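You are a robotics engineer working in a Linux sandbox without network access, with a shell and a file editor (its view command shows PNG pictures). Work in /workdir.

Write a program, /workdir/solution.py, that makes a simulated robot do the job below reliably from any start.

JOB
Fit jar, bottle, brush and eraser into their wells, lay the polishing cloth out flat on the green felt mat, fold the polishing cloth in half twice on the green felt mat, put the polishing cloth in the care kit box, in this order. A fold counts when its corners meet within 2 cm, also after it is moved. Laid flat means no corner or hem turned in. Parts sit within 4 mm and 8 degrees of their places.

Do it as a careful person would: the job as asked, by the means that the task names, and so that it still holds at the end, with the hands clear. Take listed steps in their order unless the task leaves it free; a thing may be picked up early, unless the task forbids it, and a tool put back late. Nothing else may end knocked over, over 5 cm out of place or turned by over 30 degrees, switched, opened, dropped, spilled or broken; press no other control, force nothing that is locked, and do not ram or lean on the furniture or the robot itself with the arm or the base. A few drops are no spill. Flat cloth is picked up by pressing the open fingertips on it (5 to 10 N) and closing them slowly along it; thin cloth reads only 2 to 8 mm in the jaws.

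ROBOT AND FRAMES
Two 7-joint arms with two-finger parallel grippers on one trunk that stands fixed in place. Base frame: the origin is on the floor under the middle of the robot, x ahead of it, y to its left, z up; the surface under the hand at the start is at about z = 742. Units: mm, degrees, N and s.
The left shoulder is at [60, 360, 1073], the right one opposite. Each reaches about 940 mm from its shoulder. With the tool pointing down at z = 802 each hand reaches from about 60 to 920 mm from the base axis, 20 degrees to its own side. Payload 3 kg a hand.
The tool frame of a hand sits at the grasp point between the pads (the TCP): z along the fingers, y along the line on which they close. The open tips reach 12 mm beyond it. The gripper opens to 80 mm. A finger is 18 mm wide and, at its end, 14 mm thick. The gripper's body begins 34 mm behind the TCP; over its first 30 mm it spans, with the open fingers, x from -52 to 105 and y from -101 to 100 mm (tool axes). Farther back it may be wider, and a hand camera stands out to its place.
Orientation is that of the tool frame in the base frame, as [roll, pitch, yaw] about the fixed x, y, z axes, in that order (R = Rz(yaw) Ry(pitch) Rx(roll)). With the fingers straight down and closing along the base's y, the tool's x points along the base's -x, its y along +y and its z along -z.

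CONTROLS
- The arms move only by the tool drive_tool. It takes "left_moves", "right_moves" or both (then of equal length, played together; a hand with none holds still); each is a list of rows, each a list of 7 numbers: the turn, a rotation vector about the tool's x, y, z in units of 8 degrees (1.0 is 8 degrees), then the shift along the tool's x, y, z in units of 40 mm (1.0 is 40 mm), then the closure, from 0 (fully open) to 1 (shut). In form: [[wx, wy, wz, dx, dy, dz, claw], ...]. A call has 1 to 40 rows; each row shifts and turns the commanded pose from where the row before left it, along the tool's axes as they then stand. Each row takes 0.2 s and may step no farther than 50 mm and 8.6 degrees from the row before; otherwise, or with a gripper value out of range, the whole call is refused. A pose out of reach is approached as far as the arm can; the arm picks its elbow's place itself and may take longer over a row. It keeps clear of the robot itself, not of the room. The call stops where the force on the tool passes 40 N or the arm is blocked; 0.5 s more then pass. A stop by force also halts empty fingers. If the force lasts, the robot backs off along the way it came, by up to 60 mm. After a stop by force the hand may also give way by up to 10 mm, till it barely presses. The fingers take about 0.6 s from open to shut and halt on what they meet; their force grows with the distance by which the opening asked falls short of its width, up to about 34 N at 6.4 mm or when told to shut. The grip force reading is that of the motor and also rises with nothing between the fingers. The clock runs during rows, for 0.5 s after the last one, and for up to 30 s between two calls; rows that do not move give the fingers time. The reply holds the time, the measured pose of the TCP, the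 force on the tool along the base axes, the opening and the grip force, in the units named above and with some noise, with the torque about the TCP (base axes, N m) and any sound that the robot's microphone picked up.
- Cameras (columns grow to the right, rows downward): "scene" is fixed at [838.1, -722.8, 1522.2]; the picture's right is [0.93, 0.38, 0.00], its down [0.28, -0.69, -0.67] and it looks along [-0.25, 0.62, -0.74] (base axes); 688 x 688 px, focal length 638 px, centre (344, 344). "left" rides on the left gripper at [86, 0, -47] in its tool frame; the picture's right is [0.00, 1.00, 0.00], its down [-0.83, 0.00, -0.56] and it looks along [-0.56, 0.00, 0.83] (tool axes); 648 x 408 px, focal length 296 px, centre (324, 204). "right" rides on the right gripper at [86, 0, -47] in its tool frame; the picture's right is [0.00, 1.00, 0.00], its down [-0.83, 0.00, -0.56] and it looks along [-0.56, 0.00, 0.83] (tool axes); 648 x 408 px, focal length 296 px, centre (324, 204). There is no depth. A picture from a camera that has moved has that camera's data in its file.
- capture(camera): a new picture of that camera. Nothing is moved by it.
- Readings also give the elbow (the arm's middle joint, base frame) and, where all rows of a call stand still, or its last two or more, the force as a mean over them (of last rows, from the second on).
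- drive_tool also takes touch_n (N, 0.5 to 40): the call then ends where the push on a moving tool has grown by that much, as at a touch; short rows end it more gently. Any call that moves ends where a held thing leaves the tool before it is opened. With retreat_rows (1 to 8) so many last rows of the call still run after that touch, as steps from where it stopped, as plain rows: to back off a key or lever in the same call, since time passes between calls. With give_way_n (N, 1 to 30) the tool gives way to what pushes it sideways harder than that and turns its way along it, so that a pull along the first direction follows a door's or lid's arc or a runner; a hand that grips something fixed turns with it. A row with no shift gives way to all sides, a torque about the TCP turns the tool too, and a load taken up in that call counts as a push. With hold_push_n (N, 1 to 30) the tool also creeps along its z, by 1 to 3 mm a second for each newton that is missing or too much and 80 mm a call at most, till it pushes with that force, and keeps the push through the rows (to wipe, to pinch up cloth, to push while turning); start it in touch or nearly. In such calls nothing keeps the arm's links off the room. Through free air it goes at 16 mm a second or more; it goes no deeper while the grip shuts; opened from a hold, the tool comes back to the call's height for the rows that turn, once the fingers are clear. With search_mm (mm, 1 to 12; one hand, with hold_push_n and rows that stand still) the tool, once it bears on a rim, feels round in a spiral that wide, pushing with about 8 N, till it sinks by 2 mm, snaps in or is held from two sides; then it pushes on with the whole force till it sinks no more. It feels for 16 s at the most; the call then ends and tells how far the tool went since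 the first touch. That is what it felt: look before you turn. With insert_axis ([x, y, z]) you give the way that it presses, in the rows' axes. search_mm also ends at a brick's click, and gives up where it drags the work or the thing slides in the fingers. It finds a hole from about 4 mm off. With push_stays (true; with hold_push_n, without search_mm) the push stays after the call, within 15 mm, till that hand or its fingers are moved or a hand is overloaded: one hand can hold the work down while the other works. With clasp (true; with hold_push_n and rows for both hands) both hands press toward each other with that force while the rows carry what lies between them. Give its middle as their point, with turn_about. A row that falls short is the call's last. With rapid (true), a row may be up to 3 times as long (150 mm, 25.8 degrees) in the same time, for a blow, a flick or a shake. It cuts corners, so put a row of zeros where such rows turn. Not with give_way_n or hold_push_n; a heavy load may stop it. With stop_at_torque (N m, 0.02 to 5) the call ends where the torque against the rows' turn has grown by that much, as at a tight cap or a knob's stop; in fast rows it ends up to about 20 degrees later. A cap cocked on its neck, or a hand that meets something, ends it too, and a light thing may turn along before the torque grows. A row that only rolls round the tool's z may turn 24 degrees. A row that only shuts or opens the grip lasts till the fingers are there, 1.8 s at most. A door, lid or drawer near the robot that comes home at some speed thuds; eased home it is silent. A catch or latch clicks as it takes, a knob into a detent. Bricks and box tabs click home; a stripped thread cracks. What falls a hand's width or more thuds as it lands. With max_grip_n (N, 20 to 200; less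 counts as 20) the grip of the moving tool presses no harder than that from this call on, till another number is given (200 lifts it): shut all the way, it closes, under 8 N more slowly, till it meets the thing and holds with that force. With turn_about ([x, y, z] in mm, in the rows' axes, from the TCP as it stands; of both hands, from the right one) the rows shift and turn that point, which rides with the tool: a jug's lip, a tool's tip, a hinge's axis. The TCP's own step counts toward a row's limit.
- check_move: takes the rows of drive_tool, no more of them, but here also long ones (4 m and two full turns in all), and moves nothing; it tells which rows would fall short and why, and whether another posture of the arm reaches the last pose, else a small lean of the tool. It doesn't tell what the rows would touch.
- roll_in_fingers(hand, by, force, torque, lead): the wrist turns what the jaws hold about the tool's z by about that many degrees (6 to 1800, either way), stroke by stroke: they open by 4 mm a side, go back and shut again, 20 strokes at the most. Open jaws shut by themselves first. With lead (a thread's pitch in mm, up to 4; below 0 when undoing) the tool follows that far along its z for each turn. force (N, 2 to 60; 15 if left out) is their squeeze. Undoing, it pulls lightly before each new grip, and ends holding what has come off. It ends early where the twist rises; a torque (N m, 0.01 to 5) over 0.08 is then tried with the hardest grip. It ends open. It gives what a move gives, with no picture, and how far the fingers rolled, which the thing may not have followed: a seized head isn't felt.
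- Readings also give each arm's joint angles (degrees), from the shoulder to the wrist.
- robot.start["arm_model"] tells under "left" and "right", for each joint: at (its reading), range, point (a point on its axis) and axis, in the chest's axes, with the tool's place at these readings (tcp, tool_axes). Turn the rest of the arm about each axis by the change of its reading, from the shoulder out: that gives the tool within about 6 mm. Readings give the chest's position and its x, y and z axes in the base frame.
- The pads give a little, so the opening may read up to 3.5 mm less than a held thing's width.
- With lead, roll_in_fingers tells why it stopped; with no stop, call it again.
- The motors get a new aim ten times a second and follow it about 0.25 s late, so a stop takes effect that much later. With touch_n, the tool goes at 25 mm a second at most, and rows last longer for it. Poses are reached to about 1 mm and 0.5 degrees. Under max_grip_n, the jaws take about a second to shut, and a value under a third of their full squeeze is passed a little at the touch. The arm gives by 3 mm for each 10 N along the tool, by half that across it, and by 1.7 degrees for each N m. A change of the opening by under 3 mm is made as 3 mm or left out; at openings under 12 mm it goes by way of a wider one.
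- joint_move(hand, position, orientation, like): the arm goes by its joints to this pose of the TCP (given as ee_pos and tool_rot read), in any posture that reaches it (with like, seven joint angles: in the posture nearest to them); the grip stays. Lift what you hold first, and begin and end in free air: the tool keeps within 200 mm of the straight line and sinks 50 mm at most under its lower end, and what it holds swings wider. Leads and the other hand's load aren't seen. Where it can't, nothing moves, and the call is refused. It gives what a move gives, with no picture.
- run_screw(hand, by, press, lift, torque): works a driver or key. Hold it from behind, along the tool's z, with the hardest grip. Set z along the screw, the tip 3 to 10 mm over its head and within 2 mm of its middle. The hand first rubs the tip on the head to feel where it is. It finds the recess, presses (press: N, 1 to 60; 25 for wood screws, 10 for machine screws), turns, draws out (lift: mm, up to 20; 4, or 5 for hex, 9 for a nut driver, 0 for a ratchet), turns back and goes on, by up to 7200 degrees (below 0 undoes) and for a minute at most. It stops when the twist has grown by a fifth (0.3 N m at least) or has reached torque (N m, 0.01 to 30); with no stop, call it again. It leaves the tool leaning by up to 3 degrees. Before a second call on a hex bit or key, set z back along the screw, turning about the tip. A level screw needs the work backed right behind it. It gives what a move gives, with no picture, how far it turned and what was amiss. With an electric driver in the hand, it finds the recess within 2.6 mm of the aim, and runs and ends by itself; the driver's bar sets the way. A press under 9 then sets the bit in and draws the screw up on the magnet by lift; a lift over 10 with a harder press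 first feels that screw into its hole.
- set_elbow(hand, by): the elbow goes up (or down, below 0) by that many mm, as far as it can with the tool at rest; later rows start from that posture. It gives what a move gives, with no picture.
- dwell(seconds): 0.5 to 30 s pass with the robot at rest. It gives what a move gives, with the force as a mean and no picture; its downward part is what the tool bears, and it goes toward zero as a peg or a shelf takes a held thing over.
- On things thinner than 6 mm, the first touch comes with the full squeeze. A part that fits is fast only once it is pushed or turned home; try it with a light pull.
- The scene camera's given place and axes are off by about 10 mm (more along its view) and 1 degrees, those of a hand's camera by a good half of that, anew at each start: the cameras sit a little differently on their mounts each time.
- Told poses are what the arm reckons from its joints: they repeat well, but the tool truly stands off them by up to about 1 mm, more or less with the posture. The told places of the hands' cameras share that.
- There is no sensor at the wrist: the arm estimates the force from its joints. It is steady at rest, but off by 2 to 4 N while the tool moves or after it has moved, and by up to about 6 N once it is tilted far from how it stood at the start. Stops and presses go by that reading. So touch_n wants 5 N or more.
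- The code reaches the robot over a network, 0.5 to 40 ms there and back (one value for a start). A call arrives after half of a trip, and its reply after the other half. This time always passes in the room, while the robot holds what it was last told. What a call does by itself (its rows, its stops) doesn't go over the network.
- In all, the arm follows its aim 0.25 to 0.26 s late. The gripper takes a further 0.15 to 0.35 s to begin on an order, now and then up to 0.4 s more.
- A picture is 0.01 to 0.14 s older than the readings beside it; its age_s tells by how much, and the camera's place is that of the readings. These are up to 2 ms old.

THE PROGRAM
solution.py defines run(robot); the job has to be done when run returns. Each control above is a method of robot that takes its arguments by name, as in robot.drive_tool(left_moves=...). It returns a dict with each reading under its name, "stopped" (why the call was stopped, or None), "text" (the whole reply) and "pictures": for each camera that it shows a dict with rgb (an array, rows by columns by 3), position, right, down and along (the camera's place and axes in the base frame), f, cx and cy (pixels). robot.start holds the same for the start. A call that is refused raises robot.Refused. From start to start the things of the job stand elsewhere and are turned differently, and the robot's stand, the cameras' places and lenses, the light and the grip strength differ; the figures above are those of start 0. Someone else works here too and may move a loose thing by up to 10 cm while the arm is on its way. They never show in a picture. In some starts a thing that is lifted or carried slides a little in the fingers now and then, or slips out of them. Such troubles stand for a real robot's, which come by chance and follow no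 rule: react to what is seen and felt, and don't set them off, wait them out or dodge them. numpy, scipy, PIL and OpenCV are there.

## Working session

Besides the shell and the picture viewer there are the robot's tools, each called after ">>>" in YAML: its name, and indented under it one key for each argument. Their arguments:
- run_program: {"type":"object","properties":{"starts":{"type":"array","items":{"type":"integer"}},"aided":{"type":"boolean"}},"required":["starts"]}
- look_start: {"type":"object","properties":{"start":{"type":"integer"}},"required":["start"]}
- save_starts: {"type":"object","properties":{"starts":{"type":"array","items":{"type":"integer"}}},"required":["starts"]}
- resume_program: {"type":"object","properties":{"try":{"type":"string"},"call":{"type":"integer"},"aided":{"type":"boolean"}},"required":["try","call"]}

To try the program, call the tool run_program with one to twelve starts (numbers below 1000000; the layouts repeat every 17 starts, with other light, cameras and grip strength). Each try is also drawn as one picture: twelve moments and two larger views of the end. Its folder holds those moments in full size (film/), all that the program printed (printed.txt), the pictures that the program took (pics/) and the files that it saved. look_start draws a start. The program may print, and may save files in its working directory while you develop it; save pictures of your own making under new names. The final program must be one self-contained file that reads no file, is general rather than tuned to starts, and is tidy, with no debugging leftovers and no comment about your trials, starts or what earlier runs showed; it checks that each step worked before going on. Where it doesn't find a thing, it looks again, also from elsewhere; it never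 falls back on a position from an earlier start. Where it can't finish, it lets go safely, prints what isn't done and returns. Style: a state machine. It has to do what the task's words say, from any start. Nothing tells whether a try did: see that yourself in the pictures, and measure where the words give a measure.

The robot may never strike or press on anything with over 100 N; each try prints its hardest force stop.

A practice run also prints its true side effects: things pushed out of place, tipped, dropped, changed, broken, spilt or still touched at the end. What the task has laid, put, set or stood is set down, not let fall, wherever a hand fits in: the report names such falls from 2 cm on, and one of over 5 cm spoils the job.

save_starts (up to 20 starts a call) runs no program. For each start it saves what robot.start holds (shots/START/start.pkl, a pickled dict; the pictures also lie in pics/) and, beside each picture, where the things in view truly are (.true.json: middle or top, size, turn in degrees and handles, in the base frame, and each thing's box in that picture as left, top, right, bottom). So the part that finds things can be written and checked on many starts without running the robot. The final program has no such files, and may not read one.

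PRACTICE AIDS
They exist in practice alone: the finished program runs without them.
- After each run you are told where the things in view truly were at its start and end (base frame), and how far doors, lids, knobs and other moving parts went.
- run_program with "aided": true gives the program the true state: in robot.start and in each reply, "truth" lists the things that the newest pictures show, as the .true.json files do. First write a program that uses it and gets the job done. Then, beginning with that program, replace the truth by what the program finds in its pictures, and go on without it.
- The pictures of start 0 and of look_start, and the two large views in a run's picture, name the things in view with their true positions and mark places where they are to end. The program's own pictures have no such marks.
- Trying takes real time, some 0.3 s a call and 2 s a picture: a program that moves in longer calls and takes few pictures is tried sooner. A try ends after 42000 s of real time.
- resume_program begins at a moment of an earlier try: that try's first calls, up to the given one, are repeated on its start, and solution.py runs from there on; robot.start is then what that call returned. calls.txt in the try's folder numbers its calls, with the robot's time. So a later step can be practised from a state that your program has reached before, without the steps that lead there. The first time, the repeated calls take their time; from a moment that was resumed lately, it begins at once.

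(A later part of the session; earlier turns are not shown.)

```bash
cd /workdir && cat m_head.py m_motion.py m_things.py m_fabric.py m_main.py
```

```text
import math
from collections import Counter
from contextlib import suppress
from copy import copy
from dataclasses import dataclass
from functools import cache, cached_property
from itertools import product

import cv2
import numpy as np
from scipy import ndimage
from scipy.optimize import least_squares
from scipy.spatial.transform import Rotation

# ---------------------------------------------------------------------------
# Poses and motion
#
# A pose is [x, y, z, yaw, pitch, roll]. All zero angles: fingers down, closing
# along the base's y, camera on the robot's side. Pitch swings the fingertips
# away from the camera, roll swings them to the left.
# ---------------------------------------------------------------------------

HANDS = ("left", "right")
FINGERS_DOWN = np.diag([-1.0, 1.0, -1.0])
FULL_OPENING = 80.0
TIP_LENGTH = 12.0
TRAVEL_Z = 890.0
UP = np.array([0.0, 0.0, 1.0])


def vec(*values):
    return np.array(values, float)


PARK = {"left": vec(430, 420, 1000, 0, 0, 0), "right": vec(430, -440, 1000, 0, 0, 0)}


def unit(v):
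    return v / (np.linalg.norm(v, axis=-1, keepdims=True) + 1e-9)


def heading(degrees):
    return vec(math.cos(math.radians(degrees)), math.sin(math.radians(degrees)))


def bearing(v):
    return math.degrees(math.atan2(v[1], v[0]))


def wrap(degrees, period=360.0):
    return (degrees + period / 2) % period - period / 2


def turned(yaw, pitch=0.0, roll=0.0):
    return Rotation.from_euler("ZYX", [yaw, -pitch, roll], degrees=True).as_matrix()


def tool_axes(pose):
    return turned(*pose[3:]) @ FINGERS_DOWN


def pose_from(position, axes, near_yaw):
    yaw, pitch, roll = Rotation.from_matrix(axes @ FINGERS_DOWN).as_euler("ZYX", degrees=True)
    return vec(*position, near_yaw + wrap(yaw - near_yaw), -pitch, roll)


def raised(pose, by):
    return pose + vec(0, 0, by, 0, 0, 0)


def at_height(pose, z):
    return raised(pose, z - pose[2])


class Arms:
    """Drives both arms through base-frame poses and keeps their last readings."""

    def __init__(self, robot):
        self.robot = robot
        self.reading = robot.start
        self.aim = {hand: np.zeros(6) for hand in HANDS}
        self.aim = {hand: self.pose(hand) for hand in HANDS}
        self.gap = {hand: self.opening(hand) for hand in HANDS}

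    def pose(self, hand):
        axes = Rotation.from_euler("xyz", self.reading[hand + "_tool_rot"], degrees=True).as_matrix()
        return pose_from(self.reading[hand + "_ee_pos"], axes, self.aim[hand][3])

    def opening(self, hand):
        return self.reading[hand + "_opening"]

    def force(self, hand):
        return np.array(self.reading[hand + "_force"], float)

    def rows(self, start, poses, gaps):
        rows = []
        for pose, gap in zip(poses, gaps):
            axes = tool_axes(start)
            turn = Rotation.from_matrix(axes.T @ tool_axes(pose)).as_rotvec(degrees=True) / 8
            shift = axes.T @ (pose[:3] - start[:3]) / 40
            rows.append([*turn.tolist(), *shift.tolist(), float(np.clip(1 - gap / FULL_OPENING, 0, 1))])
            start = pose
        return rows

    def play(self, paths, gaps=None, **options):
        """Runs one pose a row for each hand in paths. Returns why it stopped, or None."""
        count = len(next(iter(paths.values())))
        gaps = {hand: np.broadcast_to((gaps or {}).get(hand, self.gap[hand]), count) for hand in paths}
        for first in range(0, count, 40):
            part = slice(first, first + 40)
            moves = {hand + "_moves": self.rows(self.aim[hand], paths[hand][part], gaps[hand][part])
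                     for hand in paths}
            self.reading = self.robot.drive_tool(**moves, **options)
            stopped = self.reading["stopped"] or ("out of reach" in self.reading["text"] and "out of reach")
            for hand in paths:
                self.aim[hand] = np.array(paths[hand][part][-1], float)
                self.gap[hand] = float(gaps[hand][part][-1])
                if stopped or "hold_push_n" in options:
                    self.aim[hand] = self.pose(hand)
                    self.aim[hand][2] -= 0.3 * max(0.0, self.force(hand)[2])
            if stopped:
                return stopped
        return None

    def move(self, routes, step=45.0, turn=8.0, rest=1, gaps=None, **options):
        """Moves hands along straight legs, in step with each other; routes holds each hand's waypoints."""
        routes = {hand: np.vstack([self.aim[hand], route]) for hand, route in routes.items()}
        paths = {hand: [] for hand in routes}
        for leg in range(len(next(iter(routes.values()))) - 1):
            changes = [route[leg + 1] - route[leg] for route in routes.values()]
            count = max(max(np.linalg.norm(c[:3]) / step, np.linalg.norm(c[3:]) / turn) for c in changes)
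            count = math.ceil(count - 1e-6)
            for hand, route in routes.items():
                paths[hand] += list(np.linspace(route[leg], route[leg + 1], count + 1)[1:])
        for hand, path in paths.items():
            path += [routes[hand][-1]] * (rest if path else max(rest, 1))
        return self.play(paths, gaps, **options)

    def go(self, hand, *waypoints, gap=None, **options):
        return self.move({hand: waypoints}, gaps=None if gap is None else {hand: gap}, **options)

    def travel(self, targets, gaps=None, height=TRAVEL_Z):
        """Brings empty hands to their targets: up, across and down."""
        self.move({hand: [at_height(self.aim[hand], max(self.aim[hand][2], height))] for hand in targets}, step=35)
        for hand in targets:
            self.aim[hand] = self.pose(hand)
        above = {hand: [at_height(pose, max(pose[2], height))] for hand, pose in targets.items()}
        if self.move(above, gaps=gaps) and self.move(above, gaps=gaps):
            for hand, (pose,) in above.items():
                if np.linalg.norm(self.pose(hand) - pose) > 25:
                    self.unwind(hand)
            self.move(above, gaps=gaps)
        if any(pose[2] < height for pose in targets.values()):
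            self.move({hand: [pose] for hand, pose in targets.items()}, step=35)

    def unwind(self, hand):
        """Takes an arm that has run into its joints' ends back to the posture it began in."""
        self.go(hand, at_height(self.aim[hand], PARK[hand][2]))
        self.reading = self.robot.joint_move(hand=hand, position=PARK[hand][:3].tolist(), orientation=[180, 0, 180],
                                             like=self.robot.start[hand + "_joint angles"])
        self.aim[hand] = PARK[hand].copy()

    def set_gap(self, gaps, rows=1, **options):
        """Opens or shuts fingers evenly over so many rows, with the tools at rest."""
        ramps = {hand: np.linspace(min(self.opening(hand), FULL_OPENING), gap, rows + 1)[1:]
                 for hand, gap in gaps.items()}
        return self.play({hand: [self.aim[hand]] * rows for hand in gaps}, ramps, **options)

    def home_in(self, hand, pose, point=(0, 0, 0), tolerance=0.4, tries=5):
        """Corrects the aim until a point (tool frame) of the measured pose is over its place at pose."""
        wanted = pose[:3] + tool_axes(pose) @ point
        for _ in range(tries):
            now = self.pose(hand)
            miss = vec(*(wanted - now[:3] - tool_axes(now) @ point), *(pose[3:] - now[3:]))
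            if np.linalg.norm(miss[:2]) < tolerance and abs(miss[3]) < 0.4:
                break
            self.go(hand, self.aim[hand] + miss * vec(0.8, 0.8, 0.5, 0.8, 0.3, 0.3), rest=1)
        return np.linalg.norm(miss[:2])


SHOULDERS = {"left": vec(60, 360, 1073), "right": vec(60, -360, 1073)}
WRIST_REACH = 706.0
YAW_RANGE = {"left": (-195.0, 105.0), "right": (-105.0, 195.0)}


def reach_margin(hand, pose):
    """How far (mm) the wrist is from full stretch; negative too where the last joint runs out."""
    along = tool_axes(pose)[:, 2]
    outward = pose[:3] - 207 * along - SHOULDERS[hand]
    wrist = outward - 88 * unit(outward - along * (outward @ along))
    low, high = YAW_RANGE[hand]
    twist = pose[3] - bearing(outward)
    return min(WRIST_REACH - np.linalg.norm(wrist), 2 * (twist - low), 2 * (high - twist))


# ---------------------------------------------------------------------------
# The things of the job
# ---------------------------------------------------------------------------

MAT_Z = 742.0
MAT_SIZE = (420.0, 900.0)
BOX_SIZE = (286.0, 206.0)
BOX_INSIDE = (282.0, 200.4)
BOX_TOP = 768.0
INSERT_TOP = 764.0
WELL_FLOOR = 750.0
TRAY_FLOOR = 746.0
TRAY_CENTRE = (-39.0, 0.0)
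TRAY_SIZE = (200.0, 198.0)
WELL_PLAY = 1.2
UPRIGHT = 5.0


class Frame:
    """Place and orientation of a rigid thing."""

    def __init__(self, origin, axes):
        self.origin, self.axes = np.array(origin, float), axes

    @staticmethod
    def upright(x, y, z, yaw):
        return Frame((x, y, z), turned(yaw))

    @staticmethod
    def of_tool(pose):
        return Frame(pose[:3], tool_axes(pose))

    def __call__(self, points):
        return np.asarray(points, float) @ self.axes.T + self.origin

    def __matmul__(self, other):
        return Frame(self(other.origin), self.axes @ other.axes)

    def inverse(self):
        return Frame(-self.origin @ self.axes, self.axes.T)

    def nudged(self, change):
        """Shifted along (mm) and turned about (degrees) its own axes."""
        return self @ Frame(change[:3], Rotation.from_rotvec(change[3:6], degrees=True).as_matrix())

    def as_pose(self, near_yaw):
        return pose_from(self.origin, self.axes, near_yaw)

    @property
    def yaw(self):
        return bearing(self.axes[:, 0])

    @property
    def tilt(self):
        return math.degrees(math.acos(np.clip(self.axes[2, 2], -1, 1)))


@dataclass(frozen=True)
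class Part:
    """A part's own frame has its origin in the middle of its foot, x along its length."""
    name: str
    size: tuple
    round: bool
    well: tuple
    grip_height: float
    grip_turn: float
    grip_shifts: tuple
    pitches: tuple

    @property
    def middle(self):
        return vec(0, 0, self.size[2] / 2)

    def span(self, grip):
        """The part's width between the fingers; grip is the tool's frame in the part's."""
        return np.abs(grip.axes[:, 1]) @ self.size

    def seat(self, box):
        return box @ Frame.upright(*self.well, WELL_FLOOR - MAT_Z, 90)


JAR = Part("jar", (50, 50, 43), True, (102, 66), 35, 0, (0,), (0, 10, 20))
BOTTLE = Part("bottle", (34, 34, 92), True, (102, 8), 62, 0, (0,), (0, 10, 20))
BRUSH = Part("brush", (72, 28, 36), False, (118, -58), 33, 0, (-12, -18), (0, 10, 20))
ERASER = Part("eraser", (50, 18, 32), False, (80, -58), 35, 90, (0,), (28, -30))
PARTS = (JAR, BOTTLE, BRUSH, ERASER)
# ---------------------------------------------------------------------------
# The looks of the cloth
# ---------------------------------------------------------------------------

CLOTH_SIDE = 302.0


def redness(view):
    red, green, blue = cv2.split(view.colours)
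    return np.minimum(red - green, 3 * (green - blue)) / (red + green + 0.05)


class Silhouette:
    """The cloth from above: the largest patch of ground that is orange in every view that shows it."""

    def __init__(self, views, centre, level=MAT_Z + 2):
        origin = np.round(centre[:2]) - (400, 560)
        ground = lattice(origin[0] + np.arange(800), origin[1] + np.arange(1120), (level,)).reshape(1120, 800, 3)
        seen, bare = np.zeros((2, *ground.shape[:2]), bool)
        for view in views:
            pixels = view.project(ground).astype(np.float32)
            shown = view.lookup(view.clear, pixels)
            seen |= shown
            bare |= shown & (cv2.remap(redness(view), pixels, None, cv2.INTER_LINEAR) < 0.07)
        mask = cv2.morphologyEx((seen & ~bare).astype(np.uint8), cv2.MORPH_OPEN, np.ones((3, 3)))
        contours = cv2.findContours(mask, cv2.RETR_EXTERNAL, cv2.CHAIN_APPROX_NONE)[0]
        contour = max(contours, key=cv2.contourArea, default=np.zeros((1, 1, 2), np.int32))
        inside = cv2.fillPoly(np.zeros_like(mask), [contour], 1)
        self.rim = contour[:, 0] + origin
        self.points = ground[inside > 0][:, :2]
        self.centre = self.points.mean(axis=0)
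        self.share = len(self.points) / CLOTH_SIDE ** 2
        hidden = ndimage.binary_dilation(~seen, iterations=3)[contour[:, 0, 1], contour[:, 0, 0]]
        self.cut = self.rim[hidden]

    @property
    def found(self):
        return self.share > 0.08

    @property
    def whole(self):
        return self.found and len(self.cut) < 15

    @property
    def yaw(self):
        """The turn of the smallest rectangle round it, between -45 and 45 degrees."""
        return wrap(cv2.minAreaRect(self.rim.astype(np.float32))[2], 90)

    def extent(self, direction):
        return np.ptp(self.rim @ heading(direction))

    def edge(self, direction, aside=0.0, length=110.0):
        """The middle and the outward bearing of a stretch of the rim that faces in direction."""
        out, left = heading(direction), heading(direction + 90)
        local = (self.rim - self.centre) @ np.c_[left, out] - (aside, 0)
        stations = np.arange(-length / 2, length / 2 + 1, 5)
        depths = [local[np.abs(local[:, 0] - station) < 2, 1].max(initial=-np.inf) for station in stations]
        met = np.isfinite(depths)
        slope, depth = np.polyfit(stations[met], np.array(depths)[met], 1)
        return self.centre + left * aside + out * depth, direction - math.degrees(math.atan(slope))

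    def corners(self, yaw):
        """Its outermost points: near left, near right, far right and far left."""
        return np.array([self.rim[np.argmax(self.rim @ heading(yaw + turn))] for turn in (135, 225, 315, 45)])

    def worst_corner(self):
        """Of the points where its edges would meet, the one farthest off the rim: how far, the point, its bearing."""
        found = []
        for direction in self.yaw + np.arange(0, 360, 90):
            (first, facing), (second, turned_facing) = self.edge(direction, 80, 60), self.edge(direction + 90, -80, 60)
            normals = np.array([heading(facing), heading(turned_facing)])
            point = np.linalg.lstsq(normals, np.sum(normals * (first, second), axis=1), rcond=None)[0]
            found.append((np.linalg.norm(self.rim - point, axis=1).min(), point, direction + 45))
        return max(found, key=lambda corner: corner[0])

    @property
    def spread(self):
        return self.share > 0.985

    @property
    def flat(self):
        return self.spread and self.worst_corner()[0] < 7

    def folded(self, times):
        """Whether it has the outline of a cloth folded in half so many times."""
        short, long = sorted(self.extent(self.yaw + turn) for turn in (0, 90))
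        if times == 1:
            return 0.47 < self.share < 0.59 and short < 172 and 285 < long < 328
        return 0.22 < self.share < 0.34 and long < 190

    def stayed(self, view, slack):
        """Whether a later picture still shows cloth all over it, but for slack along the rim."""
        points = self.points[::23]
        points = points[[cv2.pointPolygonTest(self.rim.astype(np.float32), point.tolist(), True) > slack for point in points]]
        pixels = view.project(np.insert(points, 2, MAT_Z + 2, axis=1))
        shown = view.lookup(view.clear, pixels)
        return np.sum(view.lookup(redness(view), pixels)[shown] < 0.07) < 8 + 0.01 * shown.sum()
class Job(ClothStates):
    """Runs the states one after another, each a limited number of times."""

    VISITS = 14

    def run(self, state):
        visits = Counter()
        try:
            while state:
                visits[state.__name__, self.part] += 1
                if visits[state.__name__, self.part] > self.VISITS and state != self.choose_part:
                    raise GiveUp(f"{state.__name__} does not succeed")
                state = state()
        except Exception as reason:
            print(f"Stopped: {reason}.")
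        undone = [f"fit the {part.name}" for part in PARTS if part not in self.seated] + [*CLOTH_STEPS[self.steps_done:]]
        print("Not done: " + ", ".join(undone) + "." if undone else "Done.")
        with suppress(self.robot.Refused):
            self.withdraw()

    def withdraw(self):
        """Sets down whatever a hand still holds, and takes both hands clear."""
        arms = self.arms
        for hand in HANDS:
            if arms.gap[hand] == 0 and arms.opening(hand) > 1:
                arms.go(hand, at_height(arms.aim[hand], MAT_Z + 20), step=5, touch_n=6)
                arms.set_gap({hand: min(FULL_OPENING, arms.opening(hand) + 20)})
        arms.travel(PARK, dict.fromkeys(HANDS, FULL_OPENING))


def run(robot):
    job = Job(robot)
    job.run(job.survey)
```

```bash
cd /workdir && cat m_job.py m_plan.py
```

```text
# ---------------------------------------------------------------------------
# The job
# ---------------------------------------------------------------------------

OTHER = {"left": "right", "right": "left"}
SURE = 0.55
PART_GRIP_N = 30


class GiveUp(Exception):
    """The job can't go on."""


@dataclass
class Hold:
    """A part in a hand: grip is the tool's frame in the part's, goal is where the part is going."""
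    hand: str
    part: Part
    grip: Frame
    goal: Frame
    into_well: bool
    may_lean: bool = False
    release: np.ndarray = None
    first_look: Frame = None
    misses: int = 0


class Workplace:
    """The robot with what it knows about the table."""

    def __init__(self, robot):
        self.robot = robot
        self.arms = Arms(robot)
        self.cameras = {hand: Camera() for hand in HANDS}
        self.mat = self.box = None
        self.places = {}
        self.hints = {}
        self.seated = []

    def view(self, hand, picture):
        return View(self.cameras[hand], picture, Frame.of_tool(self.arms.pose(hand)), self.arms.opening(hand))

    def look(self, hand):
        return self.view(hand, self.robot.capture(camera=hand)["pictures"][hand])

    def bring(self, hand, pose, gap=FULL_OPENING, height=TRAVEL_Z):
        """Moves one empty hand to pose, with the other one out of its way."""
        other = OTHER[hand]
        if np.linalg.norm(self.arms.aim[other][:3] - PARK[other][:3]) > 10:
            self.arms.travel({other: PARK[other]}, {other: FULL_OPENING})
        self.arms.travel({hand: pose}, {hand: gap}, height)

    def look_at(self, target, height=1000, turn=0, pitches=STEEP):
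        """A picture of target by the hand nearer to it, turned so far from pointing straight at it."""
        hand = "right" if target[1] < 40 else "left"
        yaw = bearing(target[:2] - SHOULDERS[hand][:2]) / 2 + (turn if hand == "right" else -turn)
        self.bring(hand, look_pose(hand, target[:2], height, yaw, pitches))
        return self.look(hand)

    def obstacles(self, but=None):
        return box_obstacles(self.box) + [Obstacle.of_part(part, place) for part, place in self.places.items()
                                          if part != but]

    def floor(self, points):
        """The points moved down or up onto whatever level lies under them."""
        local = self.box.inverse()(points)
        inside = np.all(np.abs(local[:, :2]) < np.array(BOX_SIZE) / 2, axis=1)
        level = np.where(local[:, 0] > TRAY_CENTRE[0] + TRAY_SIZE[0] / 2, INSERT_TOP, TRAY_FLOOR)
        return np.c_[points[:, :2], np.where(inside, level, MAT_Z)]

    def spots(self, part, points):
        """Those of the points, brought onto the floor, where no other part stands."""
        spots = self.floor(points)
        for other, place in self.places.items():
            if other != part:
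                spots = spots[Obstacle.of_part(other, place).beside(spots) > 4]
        return spots

    def spot_part(self, part, views, points):
        """Looks for a part standing over one of the points and notes its place. Returns whether it was found."""
        score, place = find_part(part, views, self.spots(part, points))
        if score < 0.35:
            return False
        model = fit_part(part, views, place, (5, 5, 0), 8 * UP)
        if score > SURE or model.support > 0.7:
            self.places[part] = model.place
        return part in self.places

    def doubt(self, part):
        """Forgets a part's place, but for where to look first."""
        self.hints[part] = self.places.pop(part)(part.middle)

    def unscreened(self, view):
        return view.behind(*[place(corners(part)) for part, place in self.places.items()])

    def check_box(self, view):
        """Fits the box anew, after a search if it is not where it was."""
        view = self.unscreened(view)
        for start in (lambda: self.box, lambda: find_box([view], self.mat)[1]):
            model = Model(start() or self.box, box_outline(self.seated), (5, 5, 0, 0, 0, 1), darker_inside=True)
            fit([model], [view], (5, 2, 1))
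            if model.support > 0.8:
                self.box = model.place
                self.places.update({part: part.seat(self.box) for part in self.seated})
                return

    def sits_in_well(self, part, views):
        seat = part.seat(self.box)
        model = Model(seat, part_outline(part, INSERT_TOP - WELL_FLOOR), (1, 1, 6, 0, 0, 0))
        views = [view.behind(*[place(corners(other)) for other, place in self.places.items() if other != part])
                 for view in views]
        fit([model], views, (5, 2, 1))
        coloured = part_probes(part).agreement(views, seat.origin[None], seat.axes)[0] > 0.1
        return coloured and model.support > 0.65 and np.abs(model.place.origin - seat.origin).max() < 3

    def check_seat(self, part, views):
        """Notes the part as seated if the pictures show it down in its well. Returns whether they do."""
        if self.sits_in_well(part, views):
            self.hints.pop(part, None)
            self.places[part] = part.seat(self.box)
            self.seated.append(part)
        return part in self.seated


class PartStates(Workplace):
    """The states that bring the parts into their wells. Each returns the next state."""

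    hold = None

    @property
    def part(self):
        return next((part for part in PARTS if part not in self.seated), None)

    def survey(self):
        """Finds mat, box and parts, and learns from them how the hand cameras sit."""
        views = {hand: [] for hand in HANDS}

        def look_from(**targets):
            self.arms.travel({hand: look_pose(hand, *target) for hand, target in targets.items()},
                             dict.fromkeys(HANDS, FULL_OPENING))
            for hand in HANDS:
                views[hand].append(self.look(hand))

        look_from(left=((590, 200), 1030, 0), right=((590, -220), 1030, 0))
        look_from(left=((760, 200), 1030, 0), right=((760, -220), 1030, 0))
        for hand in HANDS:
            self.cameras[hand].balance(views[hand])
        score, self.mat = find_mat(views["left"] + views["right"])
        if score < SURE:
            return self.survey
        mat = Model(self.mat, mat_outline, (60, 60, 0, 0, 0, 5), darker_inside=True)
        fit([mat], views["left"] + views["right"], (30, 15, 8))
        score, self.box = find_box(views["right"], mat.place)
        if score < SURE:
            return self.survey
        wells, far_end = self.box((90, 0, 0))[:2], mat.place((-40, 290, 0))[:2]
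        look_from(left=(far_end, 960, -90), right=(wells, 900, 0))
        look_from(left=(far_end, 930, -20), right=(wells, 890, 80))
        look_from(left=(far_end, 960, 50), right=(wells, 900, 155))
        everything = views["left"] + views["right"]
        fit([mat], everything, (30, 20, 12, 6), self.cameras.values())
        box = Model(find_box(views["right"], mat.place)[1], box_outline(()), (15, 15, 0, 0, 0, 5), darker_inside=True)
        fit([mat, box], everything, (6, 4, 2, 1, 1), self.cameras.values())
        if min(mat.support, box.support) < 0.75:
            return self.survey
        self.mat, self.box = mat.place, box.place
        for part in PARTS:
            self.spot_part(part, views["left"][:3] + views["right"][:2], self.mat(part_area()))
        return self.choose_part

    def choose_part(self):
        if self.part is None:
            return self.study_cloth
        if self.hints:
            return self.inspect_part
        return self.take_part if len(self.places) == len(PARTS) else self.search_part

    def search_part(self):
        """Looks from one place after another for a part whose place is not known."""
        part = next(part for part in PARTS if part not in self.places)
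        area, best = self.mat(part_area()), (0.4, None)
        for offset, turn in (((-60, -80), 0), ((-60, 160), 0), ((-40, -300), 0), ((80, -80), 70), ((80, 160), 70),
                             ((-200, 0), 0), ((40, -300), 90), ((-60, 330), 0)):
            view = self.look_at(self.mat((*offset, 0)), 1020, turn)
            if self.spot_part(part, [view], area):
                return self.choose_part
            best = max(best, find_any_way(part, [view], self.spots(part, area[::3])), key=lambda found: found[0])
            if best[0] > 0.8:
                break
        if best[1] is None:
            raise GiveUp(f"the {part.name} was not found")
        self.hints[part] = best[1](part.middle)
        return self.inspect_part

    def inspect_part(self):
        """Looks from three sides at the place where a part should be, and finds how it stands or lies."""
        part, hint = self.hints.popitem()
        views = [self.look_at(hint, 910, turn, SLANTING) for turn in (-50, 20, 100)]
        if np.linalg.norm(hint - self.box.origin) < 220:
            self.check_box(views[1].behind(hint + lattice(*[(-30, 30)] * 3)))
        if part is not self.part or not self.check_seat(part, views):
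            merit, place = find_any_way(part, [self.unscreened(view) for view in views], self.spots(part, around(hint, 130, 6)))
            if merit > SURE:
                self.places[part] = place
        return self.choose_part

    def free_places(self, part, near):
        """Places on the mat or in the tray where a part can be stood, the roomiest and nearest first."""
        spots = self.mat(lattice(np.arange(-130, 0, 25), np.arange(-130, 150, 25), (0,)))
        spots = spots[spots[:, 1] < 40]
        room = np.min([obstacle.beside(spots) for obstacle in self.obstacles(but=part)], axis=0)
        spots = np.vstack([spots, self.box((*TRAY_CENTRE, TRAY_FLOOR - MAT_Z))])
        order = np.argsort(-np.minimum([*room, 95], 110) + np.linalg.norm(spots - near, axis=1) / 20)
        return [Frame.upright(*spots[k], self.mat.yaw + yaw) for k in order[:3] for yaw in (90 * (part is ERASER), 45, 135)]

    def plan_transfer(self, part):
        """The hand, grasp and goal for a part: its well, else a free place to stand it on, else one to lay it on."""
        place, obstacles, seat = self.places[part], self.obstacles(but=part), part.seat(self.box)
        fallen, free = place.tilt > UPRIGHT, self.free_places(part, place.origin)
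        options = [("right", seat)] * (not fallen) + list(product(HANDS[::-1], free))
        if fallen:
            as_it_lies = [Frame(spot.origin - place.axes @ part.middle * (1, 1, 0), place.axes) for spot in free[::3]]
            options += product(HANDS[::-1], [laid_down(part, spot) for spot in free] + as_it_lies)
        for hand, goal in options:
            transfer = best_transfer(hand, part, place, goal, obstacles)
            if transfer:
                grasp, side, grip = transfer
                return Hold(hand, part, grip, goal, goal is seat, fallen), grasp, side
        raise GiveUp(f"no hand can take the {part.name}")

    def take_part(self):
        part, arms = self.part, self.arms
        hold, grasp, side = self.plan_transfer(part)
        hand = hold.hand
        self.bring(hand, at_height(grasp, TRAVEL_Z), open_gap(part, hold.grip))
        views = [self.look(hand)]
        if not self.still_there(part, views[0]):
            return self.choose_part
        arms.go(hand, at_height(grasp, max(grasp[2] + 35, Obstacle.of_part(part, side).top + 20)), step=30)
        views.append(self.look(hand))
        model = fit_part(part, views, side, *((vec(2, 2, 2), 1) if hold.may_lean else ((5, 5, 0), 5 * UP)))
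        self.doubt(part)
        if model.support < 0.55:
            return self.choose_part
        grasp = (model.place @ hold.grip).as_pose(grasp[3])
        arms.go(hand, raised(grasp, 25), step=25, rest=0)
        if arms.go(hand, grasp, step=5, touch_n=10):
            return self.choose_part
        arms.home_in(hand, grasp, tolerance=0.8, tries=3)
        arms.set_gap({hand: 0}, max_grip_n=PART_GRIP_N)
        miss = model.place.inverse()(arms.pose(hand)[:3]) - hold.grip.origin
        closing = hold.grip.axes[:, 1]
        hold.grip = Frame(hold.grip.origin + miss - closing * (miss @ closing), hold.grip.axes)
        self.hold = hold
        if not self.holding():
            return self.let_go
        if part.round:
            hold.first_look = self.in_hand(self.look(hand), hold.grip.inverse(), [(0, 0)], 2)
        return self.carry_part

    def still_there(self, part, view):
        """Checks the loose parts in a close picture; False if the part to take or a neighbour has been moved."""
        for other, place in list(self.places.items()):
            if other in self.seated or (other != part and not view.lookup(view.clear, view.project(place(corners(other)))).all()):
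                continue
            model = Model(place, part_outline(other), (3, 3, 0, 0, 0, 0))
            fit([model], [view], (4, 2))
            if model.support < 0.6 and part_probes(other).agreement([view], place.origin[None], place.axes)[0] < 0.3:
                self.doubt(other)
        return not self.hints

    def holding(self):
        return -6 < self.arms.opening(self.hold.hand) - self.hold.part.span(self.hold.grip) < 4

    def in_hand(self, view, start, slides, slack):
        """The held part's frame in the tool's: the best fit from start on, with each of some slides (ahead, up)."""
        closing = self.hold.grip.axes[:, 1]
        freedom = (*(0.4 + slack * (1 - np.abs(closing))), *(slack * np.abs(closing)))
        models = [Model(view.tool @ start.nudged(vec(*(ahead * np.cross(closing, UP) + up * UP), 0, 0, 0)),
                        part_outline(self.hold.part), freedom) for ahead, up in slides]
        for model in models:
            fit([model], [view], (4, 2, 1))
        best = max(enumerate(models), key=lambda pair: pair[1].support - 0.01 * pair[0])[1]
        return view.tool.inverse() @ best.place

    def slid_grip(self, view):
        """The grip as it is now, judged by how the part has shifted in the picture since it was taken."""
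        hold = self.hold
        now = self.in_hand(view, hold.first_look, [(0, 0), (0, -6), (7, -4), (-7, -4), (0, -12)], 5)
        return hold.grip @ hold.first_look @ now.inverse()

    def carry_part(self):
        hold, arms = self.hold, self.arms
        start, obstacles = arms.aim[hold.hand], self.obstacles()
        _, hold.release = best_release(hold.hand, hold.part, hold.grip, hold.goal, obstacles, start[3], hold.may_lean)
        hover = raised(hold.release, 15 + (INSERT_TOP - WELL_FLOOR) * hold.into_well)
        cargo = hold.grip.inverse()(np.vstack([band.vertices[::5] for band in LOOKS[hold.part]]))
        arms.go(hold.hand, *low_route(hold.hand, start, hover, cargo, obstacles), hover, step=35)
        if not self.holding():
            return self.let_go
        return self.insert_part if hold.into_well else self.stand_part

    def insert_part(self):
        """Lowers the part into its well; where it meets the rim, it comes again a little to one side."""
        hold, arms = self.hold, self.arms
        hand, view = hold.hand, self.look(hold.hand)
        self.check_box(view.behind((view.tool @ hold.grip.inverse())(corners(hold.part))))
        seat = hold.part.seat(self.box)
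        if np.linalg.norm(seat.origin - hold.goal.origin) > 5:
            hold.goal = seat
            return self.carry_part
        seat = seat @ hold.goal.inverse() @ Frame.of_tool(hold.release) @ hold.grip.inverse()
        grip = self.slid_grip(view) if hold.part.round else hold.grip
        slide = (hold.grip @ grip.inverse())(hold.part.middle) - hold.part.middle
        sunk_grip = Frame(hold.grip.origin - slide[2] * UP, hold.grip.axes)
        if hold.misses >= 6 or np.linalg.norm(slide) > 11:
            hold.grip, hold.goal, hold.into_well = sunk_grip, self.free_places(hold.part, seat.origin)[0], False
            return self.carry_part
        if (np.linalg.norm(slide[:2]) < 2) != (hold.misses == 1):
            grip = sunk_grip
        offset = heading(135 * hold.misses) * min(0.4 * hold.misses + 0.5, 2.2) * (hold.misses > hold.part.round)
        release = (seat @ grip).as_pose(hold.release[3]) + vec(*offset, 0, 0, 0, 0)
        depth = INSERT_TOP - WELL_FLOOR
        arms.go(hand, raised(release, depth + 5), step=8)
        arms.home_in(hand, raised(release, depth + 5), grip.inverse().origin)
        entry = arms.aim[hand]
        if not arms.go(hand, raised(entry, -10), step=2.5, rest=0, touch_n=6):
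            arms.go(hand, raised(entry, -depth - 9), step=3, rest=0, touch_n=7)
        if not self.holding() or arms.pose(hand)[2] < release[2] + depth / 2:
            return self.let_go
        hold.misses += 1
        arms.go(hand, raised(release, depth + 8), step=8)
        return self.insert_part if self.holding() else self.let_go

    def stand_part(self):
        hold = self.hold
        self.arms.go(hold.hand, raised(hold.release, -6), step=3, rest=0, touch_n=6)
        return self.let_go

    def let_go(self):
        """Opens the fingers, lifts them clear, and sees whether the part sits in its well."""
        hold, arms, self.hold = self.hold, self.arms, None
        hand, part = hold.hand, hold.part
        pose = arms.aim[hand]
        self.hints[part] = (Frame.of_tool(pose) @ hold.grip.inverse())(part.middle)
        if arms.opening(hand) > 15:
            arms.set_gap({hand: min(FULL_OPENING, arms.opening(hand) + (8 if hold.into_well else 20))})
        arms.go(hand, at_height(pose, max(pose[2], TRAVEL_Z)), step=25)
        if hold.into_well:
            view = self.look(hand)
            self.check_box(view.behind(part.seat(self.box)(corners(part))))
            self.check_seat(part, [view])
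        return self.choose_part


def part_area():
    return lattice(np.arange(-300, 240, 5), np.arange(-450, 450, 5), (0,))
# ---------------------------------------------------------------------------
# Room for the hand
# ---------------------------------------------------------------------------


def lattice(xs, ys, zs):
    return np.stack(np.meshgrid(xs, ys, zs), -1).reshape(-1, 3).astype(float)


HAND_BODY = np.vstack([lattice((-22, 0, 22), np.linspace(-101, 101, 17), (-34, -55, -80)),
                       lattice((-52, -37), np.linspace(-20, 20, 4), (-34, -70)),
                       lattice(np.linspace(40, 105, 6), np.linspace(-22, 22, 5), (-34,)),
                       lattice((-50, 0, 50), (-50, 0, 50), (-110, -160, -210))])


def finger_points(gap):
    half = np.vstack([lattice((-9, 0, 9), (gap / 2, gap / 2 + 14), (TIP_LENGTH, 0)),
                      lattice((-11, 11), (gap / 2 + 20,), (-14,)), lattice((-13, 13), (gap / 2 + 32,), (-30,))])
    return np.vstack([half, half * (1, -1, 1)])


@dataclass
class Obstacle:
    """An upright prism with a rounded rectangle for its footprint."""
    place: Frame
    half: tuple
    radius: float
    top: float

    @staticmethod
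    def of_part(part, place):
        if part.round and place.tilt < UPRIGHT:
            return Obstacle(place, (0, 0), part.size[0] / 2, place.origin[2] + part.size[2])
        halves = place.axes * part.size / 2
        longest = halves[:, np.argmax(np.linalg.norm(halves[:2], axis=0))]
        middle = Frame.upright(*place(part.middle), bearing(longest))
        extent = np.abs(middle.axes.T @ halves).sum(axis=1)
        return Obstacle(middle, extent[:2], 0, middle.origin[2] + extent[2])

    def beside(self, points):
        local = np.abs(self.place.inverse()(points)[..., :2]) - self.half
        return np.linalg.norm(np.maximum(local, 0), axis=-1) - self.radius

    def distance(self, points):
        return np.maximum(self.beside(points), points[..., 2] - self.top)


def box_obstacles(box):
    length, width = BOX_SIZE
    walls = [((side * length / 2, 0), (0, width / 2)) for side in (-1, 1)]
    walls += [((0, side * width / 2), (length / 2, 0)) for side in (-1, 1)]
    return [Obstacle(box @ Frame.upright(*middle, 0, 0), half, 3, BOX_TOP) for middle, half in walls] + [
        Obstacle(box @ Frame.upright(101, 0, 0, 0), (40, width / 2), 0, INSERT_TOP),
        Obstacle(box, (length / 2, width / 2), 0, TRAY_FLOOR)]


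def clearance(points, obstacles):
    return min(obstacle.distance(points).min() for obstacle in obstacles)


def hand_clearance(pose, gap, obstacles):
    points = Frame.of_tool(pose)(np.vstack([HAND_BODY, finger_points(gap)]))
    return min(clearance(points, obstacles), points[:, 2].min() - MAT_Z)


def open_gap(part, grip):
    return min(FULL_OPENING, part.span(grip) + 22)


def corners(part):
    length, width, height = part.size
    return lattice((-length / 2, length / 2), (-width / 2, width / 2), (0, height))


def standing_grips(part, place):
    """Ways to hold a standing part: each the part's place and the tool's frame on it."""
    for turn, shift, pitch in product(range(0, 360, 15 if part.round else 180), part.grip_shifts, part.pitches):
        grip = Frame.of_tool(vec(shift, 0, part.grip_height, part.grip_turn, pitch, 0))
        yield place @ Frame.upright(0, 0, 0, turn), grip


def fallen_grips(part, place, goal):
    """Holds across a level width of a fallen part, with the fingers slanting down both where it lies and at goal."""
    for spin, turn in product((0, 180), (0,) if part.round else (0, 90)):
        side = place @ Frame.upright(0, 0, 0, spin)
        if abs((side.axes @ turned(turn))[2, 1]) > 0.5:
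            continue
        for shift, drop, pitch in product((-8, 0, 8), (2, 10, 22) + (40, 55) * (part is BOTTLE), range(-175, 180, 10)):
            grip = Frame.of_tool(vec(*heading(turn) * shift, part.size[2] - drop, turn, pitch, 0))
            at_goal = min((goal.axes @ turned(other_spin) @ grip.axes)[2, 2] for other_spin in (0, 180))
            if (side @ grip).axes[2, 2] < -0.6 and at_goal < -0.4 and grip.inverse()(corners(part))[:, 2].min() > -31:
                yield side, grip


def laid_down(part, place):
    """The part on its side over an upright place, with its top toward the robot."""
    return Frame(place.origin + (part.size[2] / 2, 0, 0), turned(wrap(place.yaw, 90), 90) @ turned(90 * (not part.round)))


def reachable_pose(hand, tool):
    """The tool frame as a pose whose yaw lies in the middle of the hand's range."""
    return tool.as_pose(bearing(tool.origin - SHOULDERS[hand]) + sum(YAW_RANGE[hand]) / 2)


def ease(hand, pose, gap, obstacles, room):
    """How comfortable a pose is; below zero where it can't be taken."""
    return min(reach_margin(hand, pose) / 30, (hand_clearance(pose, gap, obstacles) - room) / (2 * room), 1.0)


def best_release(hand, part, grip, goal, obstacles, from_yaw, may_lean=False):
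    """The easiest pose that stands a part, held by grip, on goal; it may lean where it rights itself."""
    lean = 0.5 * math.degrees(math.atan2(min(part.size[:2]), part.size[2]))
    choices = []
    for turn, tilt in product(range(0, 360, 15 if part.round else 180), (0, lean, -lean) if may_lean else (0,)):
        place = (goal @ Frame.upright(0, 0, 0, turn)).nudged(vec(0, 0, 0, *tilt * grip.axes[:, 1]))
        place.origin[2] += goal.origin[2] - place(corners(part))[:, 2].min()
        pose = reachable_pose(hand, place @ grip)
        comfort = ease(hand, pose, part.span(grip) + 6, obstacles, 1.5)
        choices.append((comfort - abs(pose[3] - from_yaw) / 2000 - abs(tilt) / 100, pose))
    return max(choices, key=lambda choice: choice[0])


def best_transfer(hand, part, place, goal, obstacles):
    """The grasp pose and the grip that make both taking and setting down easiest, or None."""
    fallen = place.tilt > UPRIGHT
    choices = []
    for side, grip in fallen_grips(part, place, goal) if fallen else standing_grips(part, place):
        grasp = reachable_pose(hand, side @ grip)
        taking = ease(hand, grasp, open_gap(part, grip), obstacles, 1.5 if fallen else 4.0)
        if taking > 0:
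            outward = bearing(grasp[:2] - SHOULDERS[hand][:2])
            shallow = np.linalg.norm(grip.origin - part.middle) / 40 * fallen
            awkward = abs(grasp[4]) / 200 + max(0.0, -grasp[4]) / 60 + abs(grasp[3] - outward) / 2000
            choices.append((taking - shallow - awkward, grasp, side, grip))
    best = None
    for taking, grasp, side, grip in sorted(choices, key=lambda choice: -choice[0])[:40]:
        setting, _ = best_release(hand, part, grip, goal, obstacles, grasp[3], fallen)
        if setting > -0.1 and (best is None or taking + setting > best[0]):
            best = (taking + setting, grasp, side, grip)
    return best and best[1:]


STEEP = (-20, -10, 0, 10, 20)
SLANTING = (15, 5, -5, -20)


def look_pose(hand, target, height, yaw, pitches=STEEP):
    """A pose at that height from which the hand's camera sees target above the fingers."""
    for pitch in pitches:
        axes = tool_axes(vec(0, 0, 0, yaw, pitch, 0))
        lens, ray = axes @ (86, 0, -47), axes @ (-0.44, 0, 0.9)
        position = vec(*target, MAT_Z) - ray * (MAT_Z - height - lens[2]) / ray[2] - lens
        pose = vec(*position, yaw, pitch, 0)
        if reach_margin(hand, pose) > 8:
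            break
    return pose


def low_route(hand, start, end, cargo, obstacles, headroom=15.0):
    """Poses from over start to over end that keep a load (points in the tool frame) as low as things allow."""
    body = np.vstack([HAND_BODY, finger_points(50), cargo])
    middle = (start + end) / 2
    best = None
    for detour in [(0, 0), *product((-180, -120, -60), (-120, 0, 120))]:
        via = middle + vec(*detour, 0, 0, 0, 0)
        legs = [np.linspace(a, b, 2 + int(np.linalg.norm((b - a) * (1, 1, 0, 4, 4, 4)) / 22))[:-1]
                for a, b in ((start, via), (via, end))]
        poses = np.vstack([*legs, end])
        margins = [reach_margin(hand, pose) for pose in poses]
        if best and min(margins) < min(0, margins[0], margins[-1]) - 3:
            continue
        points = np.array([Frame.of_tool(pose)(body) for pose in poses])
        lifts = MAT_Z - points[..., 2].min(axis=1)
        for obstacle in obstacles:
            lifts = np.maximum(lifts, np.where(obstacle.beside(points) < 20, obstacle.top - points[..., 2], -np.inf).max(axis=1))
        apart = np.abs(np.subtract.outer(*[np.arange(len(poses))] * 2))
        poses[:, 2] = (poses[:, 2] + lifts + headroom - 22 * np.maximum(apart - 1, 0)).max(axis=1)
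        cost = np.sum(poses[:, 2] - start[2] + 10)
        if best is None or cost < best[0]:
            best = cost, poses
    return best[1]
```

```bash
cd /workdir && cat devjob.py x4.py x11.py; echo ------; awk '/^RESUME=/{f=1} f' runs/094_start173/solution.py | sed -n '100,260p'
```

```text
import pickle,time,glob,os,traceback,io
np.set_printoptions(precision=1,suppress=True,linewidth=200)
class Spy:
    def __init__(s,robot):
        s.r=robot; s.start=robot.start; s.Refused=robot.Refused; s.log=[]; s.n=0; s.truth=robot.start.get('truth'); s.last=robot.start; s.tag=''
        s.f=open('trace.txt','w'); s.pic=open('log.pks','wb'); s.k=0; s.known={}
    def say(s,*a): print(*a,file=s.f,flush=True)
    def __getattr__(s,name):
        def f(**k):
            t=time.time(); r=getattr(s.r,name)(**k); s.n+=1
            if 'clock' in r:
                s.last=r
                hs=[h for h in HANDS if h+'_moves' in k or k.get('hand')==h]
                line='#%d t=%.1f real %.0f n=%d %s %s'%(s.n,r['clock'],time.time()-t,len(k.get('left_moves') or k.get('right_moves') or []),{a:b for a,b in k.items() if 'moves' not in a} or '',r['stopped'] or '')
                for h in hs: line+=' | %s %s %s F%s o%.1f g%.0f'%(h[0],r[h+'_ee_pos'],r[h+'_tool_rot'],r[h+'_force'],r[h+'_opening'],r[h+'_grip_force'])
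                extra=[l for l in r['text'].split('\n') if not l.startswith(('left','right','clock','chest','stopped')) or ' hand' in l[:12]]
                s.say(line,*extra)
            if name=='capture':
                d={**s.last,**r}; c=k['camera']; p=dict(d['pictures'][c]); p['rgb']=cv2.imencode('.png',p['rgb'],[cv2.IMWRITE_PNG_COMPRESSION,1])[1]; d['pictures']={c:p}
                pickle.dump((s.tag,c,d),s.pic); s.pic.flush(); s.say('#%d pic %d %s %s'%(s.n,s.k,c,s.tag)); s.k+=1
                for t in r.get('truth',[]):
                    n=t['name']; v=np.array(t.get('own_corners') or t.get('centre') or t.get('top')).round().astype(int).tolist()
                    v=(v,t.get('turn'),t.get('lies_open'),t.get('top_z'))
                    if s.known.get(n)!=v:
                        s.known[n]=v; s.say('     truth',n,*[x for x in v if x is not None])
            return r
        return f
class Pick(pickle.Pickler):
    def persistent_id(s,o):
        if isinstance(o,Spy): return 'spy'
        if isinstance(o,Part): return 'part:'+o.name
        if isinstance(o,type) and o.__name__ in globals() and globals()[o.__name__] is o: return 'class:'+o.__name__
def unpick(f,spy):
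    u=pickle.Unpickler(f)
    u.persistent_load=lambda i: spy if i=='spy' else next(p for p in PARTS if p.name==i[5:]) if i[:5]=='part:' else globals()[i[6:]]
    return u.load()
QUIET=('choose_part','let_go','carry_part','study_cloth','take_part','survey','insert_part','place_strip','place_packet')
def note(*a): SPY.say('   >',*a)
def spread(C): return [round(float(np.linalg.norm(np.subtract(C[i],C[j])))) for i,j in((0,1),(1,2),(2,3),(3,0),(0,2),(1,3))]
_see=ClothStates.see_cloth
def see_noted(self,*a,**k):
    c=_see(self,*a,**k); K=c.corners(c.yaw); t=SPY.known.get('polishing cloth')
    note('cloth share %.3f yaw %.1f'%(c.share,c.yaw),c.centre.round(),K.astype(int).tolist(),spread(K),'TRUE',t and (spread(t[0]),t[2:]))
    return c
ClothStates.see_cloth=see_noted
def run(robot):
    global SPY
    SPY=spy=Spy(robot); job=Job(spy); name='survey'
    if RESUME:
        best=None
        for f in glob.glob('/workdir/runs/%s*/snap_*.pkl'%RESUME[0]):
            if abs(float(f.split('snap_')[1].split('_')[0])-robot.start['clock'])<0.6 and (best is None or f>best): 
                d=unpick(open(f,'rb'),spy)
                if np.allclose(d[1]['arms'].reading['right_ee_pos']+d[1]['arms'].reading['left_ee_pos'],robot.start['right_ee_pos']+robot.start['left_ee_pos'],atol=1): best=f; name,state=d
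        job.__dict__.update(state); name=RESUME[1] if len(RESUME)>1 else name
    k=[0]
    def wrapped(n,fn):
        def w():
            spy.tag=n; k[0]+=1
            with open('snap_%.1f_%03d_%s.pkl'%(job.arms.reading['clock'],k[0],n),'wb') as f: Pick(f).dump((n,{a:b for a,b in job.__dict__.items() if type(b).__name__!="function"}))
            spy.say('== %s %s (after call %d)'%(n,job.part.name if job.part else '',spy.n)); n in QUIET or print(n,end=' ')
            if n in STOP.split(','): return None
            t=time.process_time(); nxt=fn(); spy.say('   cpu %.1f'%(time.process_time()-t)); return nxt
        w.__name__=n; return w
    import inspect,re
    src=open('/workdir/solution.py').read()
    for n in set(re.findall(r'self\.(\w+)(?= if | else |$|,|\))',src,re.M))|{name}:
        fn=getattr(type(job),n,None)
        if inspect.isfunction(fn) and len(inspect.signature(fn).parameters)==1 and 'def %s(self)'%n in src: setattr(job,n,wrapped(n,getattr(job,n)))
    job.survey_=getattr(job,name)
    try: job.run(job.survey_)
    except Exception: traceback.print_exc(); spy.say(traceback.format_exc())

def show(self,tag,*hands):
    old=SPY.tag; SPY.tag=tag; SPY.known.pop('polishing cloth',None)
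    for h in hands: self.look(h) if h in HANDS else self.robot.capture(camera=h)
    t=SPY.known.get('polishing cloth'); SPY.tag=old; hs=[h for h in hands if h in HANDS] or ['right']
    SPY.say('   @',tag,t and t[0],t and t[-1],'o',[self.arms.opening(h) for h in hs],self.arms.pose(hs[0])[:3].round().astype(int).tolist())
Job.show=show

import os
START=int((os.getcwd().split('start')[-1].split('/')[0] or 0) if 'start' in os.getcwd() else 0)
N=START%12
CREASE_SHIFT=[(0,0),(4,4),(8,8),(8,0),(0,8),(0,0),(4,4),(8,8),(4,-4),(-4,4),(0,0),(12,12)][N]
print('VARIANT',START,CREASE_SHIFT)
_release=ClothWork.release_cloth
def release_cloth(self,poses,away):
    self.show('over','left'); _release(self,poses,away); self.show('after','left')
ClothWork.release_cloth=release_cloth
_carry=ClothWork.carry_cloth
def carry_cloth(self,poses,way,rows,**k):
    _carry(self,poses,way,rows,**k)
    if rows is SECOND_LIFT: self.show('hang','left','right')
    if rows is HANG_UP: self.show('hungup','left','scene')
    if rows is HANG_DOWN: self.show('hungdown','left')
ClothWork.carry_cloth=carry_cloth
_shut=ClothWork.shut_on_cloth
def shut_on_cloth(self,hands,*a):
    _shut(self,hands,*a)
    if SPY.tag=='fold_twice': self.show('Dlift','left','right')
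ClothWork.shut_on_cloth=shut_on_cloth
_once=ClothStates.fold_once
def fold_once(self):
    done=getattr(self,'hung',0)
    if N%4==1 and not done: self.hung=1; return self.hang_out
    nxt=_once(self)
    if N%4==3 and not done and nxt.__name__=='place_strip':
        self.hung=1; self.see_cloth(); return self.hang_out
    return nxt
ClothStates.fold_once=fold_once
------
def sweep(self,poses,inward,first,last,rise=0):
    gaps=np.linspace(first,last,1+round(abs(last-first)/7))[1:]
    self.arms.play({h:[p+vec(*inward*(g-first)/2,rise*(g-first)/2,0,0,0) for g in gaps] for h,p in poses.items()},dict.fromkeys(poses,gaps))
def fold_twice(self):
    arms=self.arms; cloth=self.cloth
    top=(862,845)[START%2]; rforce=(8,10)[START//2%2]
    print('VARIANT',START,'top',top,'right force',rforce)
    yaw=cloth.yaw; inward=heading(yaw+LEFT); out=heading(yaw)
    side=cloth.edge(yaw,-100,60)[0]; gap=57
    poses={}
    for h,inset,depth,pitch,aside in (('left',15,47,11,35),('right',131,47,20,-35)):
        end=cloth.edge(yaw+RIGHT,aside,50)[0]
        poses[h]=vec(*side-inset*out+inward*((end-side)@inward+depth-gap/2),MAT_Z+45,yaw-90-90*SIDE[h],pitch,SIDE[h]*-3.5)
    SPY.say('   @@ reach',[round(reach_margin(h,touching(poses[h]))) for h in HANDS])
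    if not self.bring_both(poses,gap): return self.place_strip
    arms.move({h:[raised(touching(p),3)] for h,p in poses.items()},step=15,rest=0)
    pressed={h:raised(touching(poses[h]),-MM_PER_N*f) for h,f in (('left',13),('right',rforce))}
    arms.move({h:[p] for h,p in pressed.items()},step=3)
    self.work_fingers(pressed,16,inward/2); self.show('Dgath','left','right')
    shut={h:touching(p)+vec(*inward*(gap-12)/2,0,0,0,0) for h,p in poses.items()}
    arms.move({h:[p] for h,p in shut.items()},step=4)
    self.shut_on_cloth(HANDS)
    self.carry_cloth(shut,inward,[(10,792,0)],step=18); self.show('Dlift','left','right')
    other=cloth.edge(yaw+LEFT)[0]; z=766
    ways={h:(other-shut[h][:2])@inward-43 for h in HANDS}
    arms.move({h:[vec(*shut[h][:2]+inward*way,zz,*shut[h][3:5],0) for way,zz in
                  [(45,top-28),(90,top),(ways[h]-85,top-8),(ways[h]-40,top-42),(ways[h]-10,z+16),(ways[h],z)]] for h in HANDS},step=18)
    self.show('over','left','right')
    sweep(self,{h:arms.aim[h].copy() for h in HANDS},inward,8,50)
    self.show('open','left')
    arms.move({h:[raised(arms.aim[h],40)] for h in HANDS},step=15,rest=0)
    self.show('risen','left','right')
    pat={h:vec(*shut[h][:2]+inward*((other-shut[h][:2])@inward-68),MAT_Z+60,*shut[h][3:5],0) for h in HANDS}
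    arms.move({h:[p] for h,p in pat.items()},step=25,gaps=dict.fromkeys(HANDS,6))
    low={h:raised(touching(p),3.5-MM_PER_N*4) for h,p in pat.items()}
    arms.move({h:[raised(p,10)] for h,p in low.items()},step=15,rest=0)
    arms.move({h:[p] for h,p in low.items()},step=4)
    sweep(self,low,inward,6,70)
    arms.move({h:[raised(arms.aim[h],45)] for h in HANDS},step=15,rest=0)
    self.show('after','left','right')
    arms.move({h:[p] for h,p in drawn_apart({h:arms.aim[h] for h in HANDS}).items()},rest=0)
    self.cloth.centre=cloth.centre+70*inward
    return self.place_packet
ClothStates.fold_twice=fold_twice
def place_packet(self):
    cloth=self.see_cloth(MAT_Z+6)
    if not cloth.folded(2): raise GiveUp('the second fold is not neat')
    self.steps_done=3
    return self.take_packet
ClothStates.place_packet=place_packet
```

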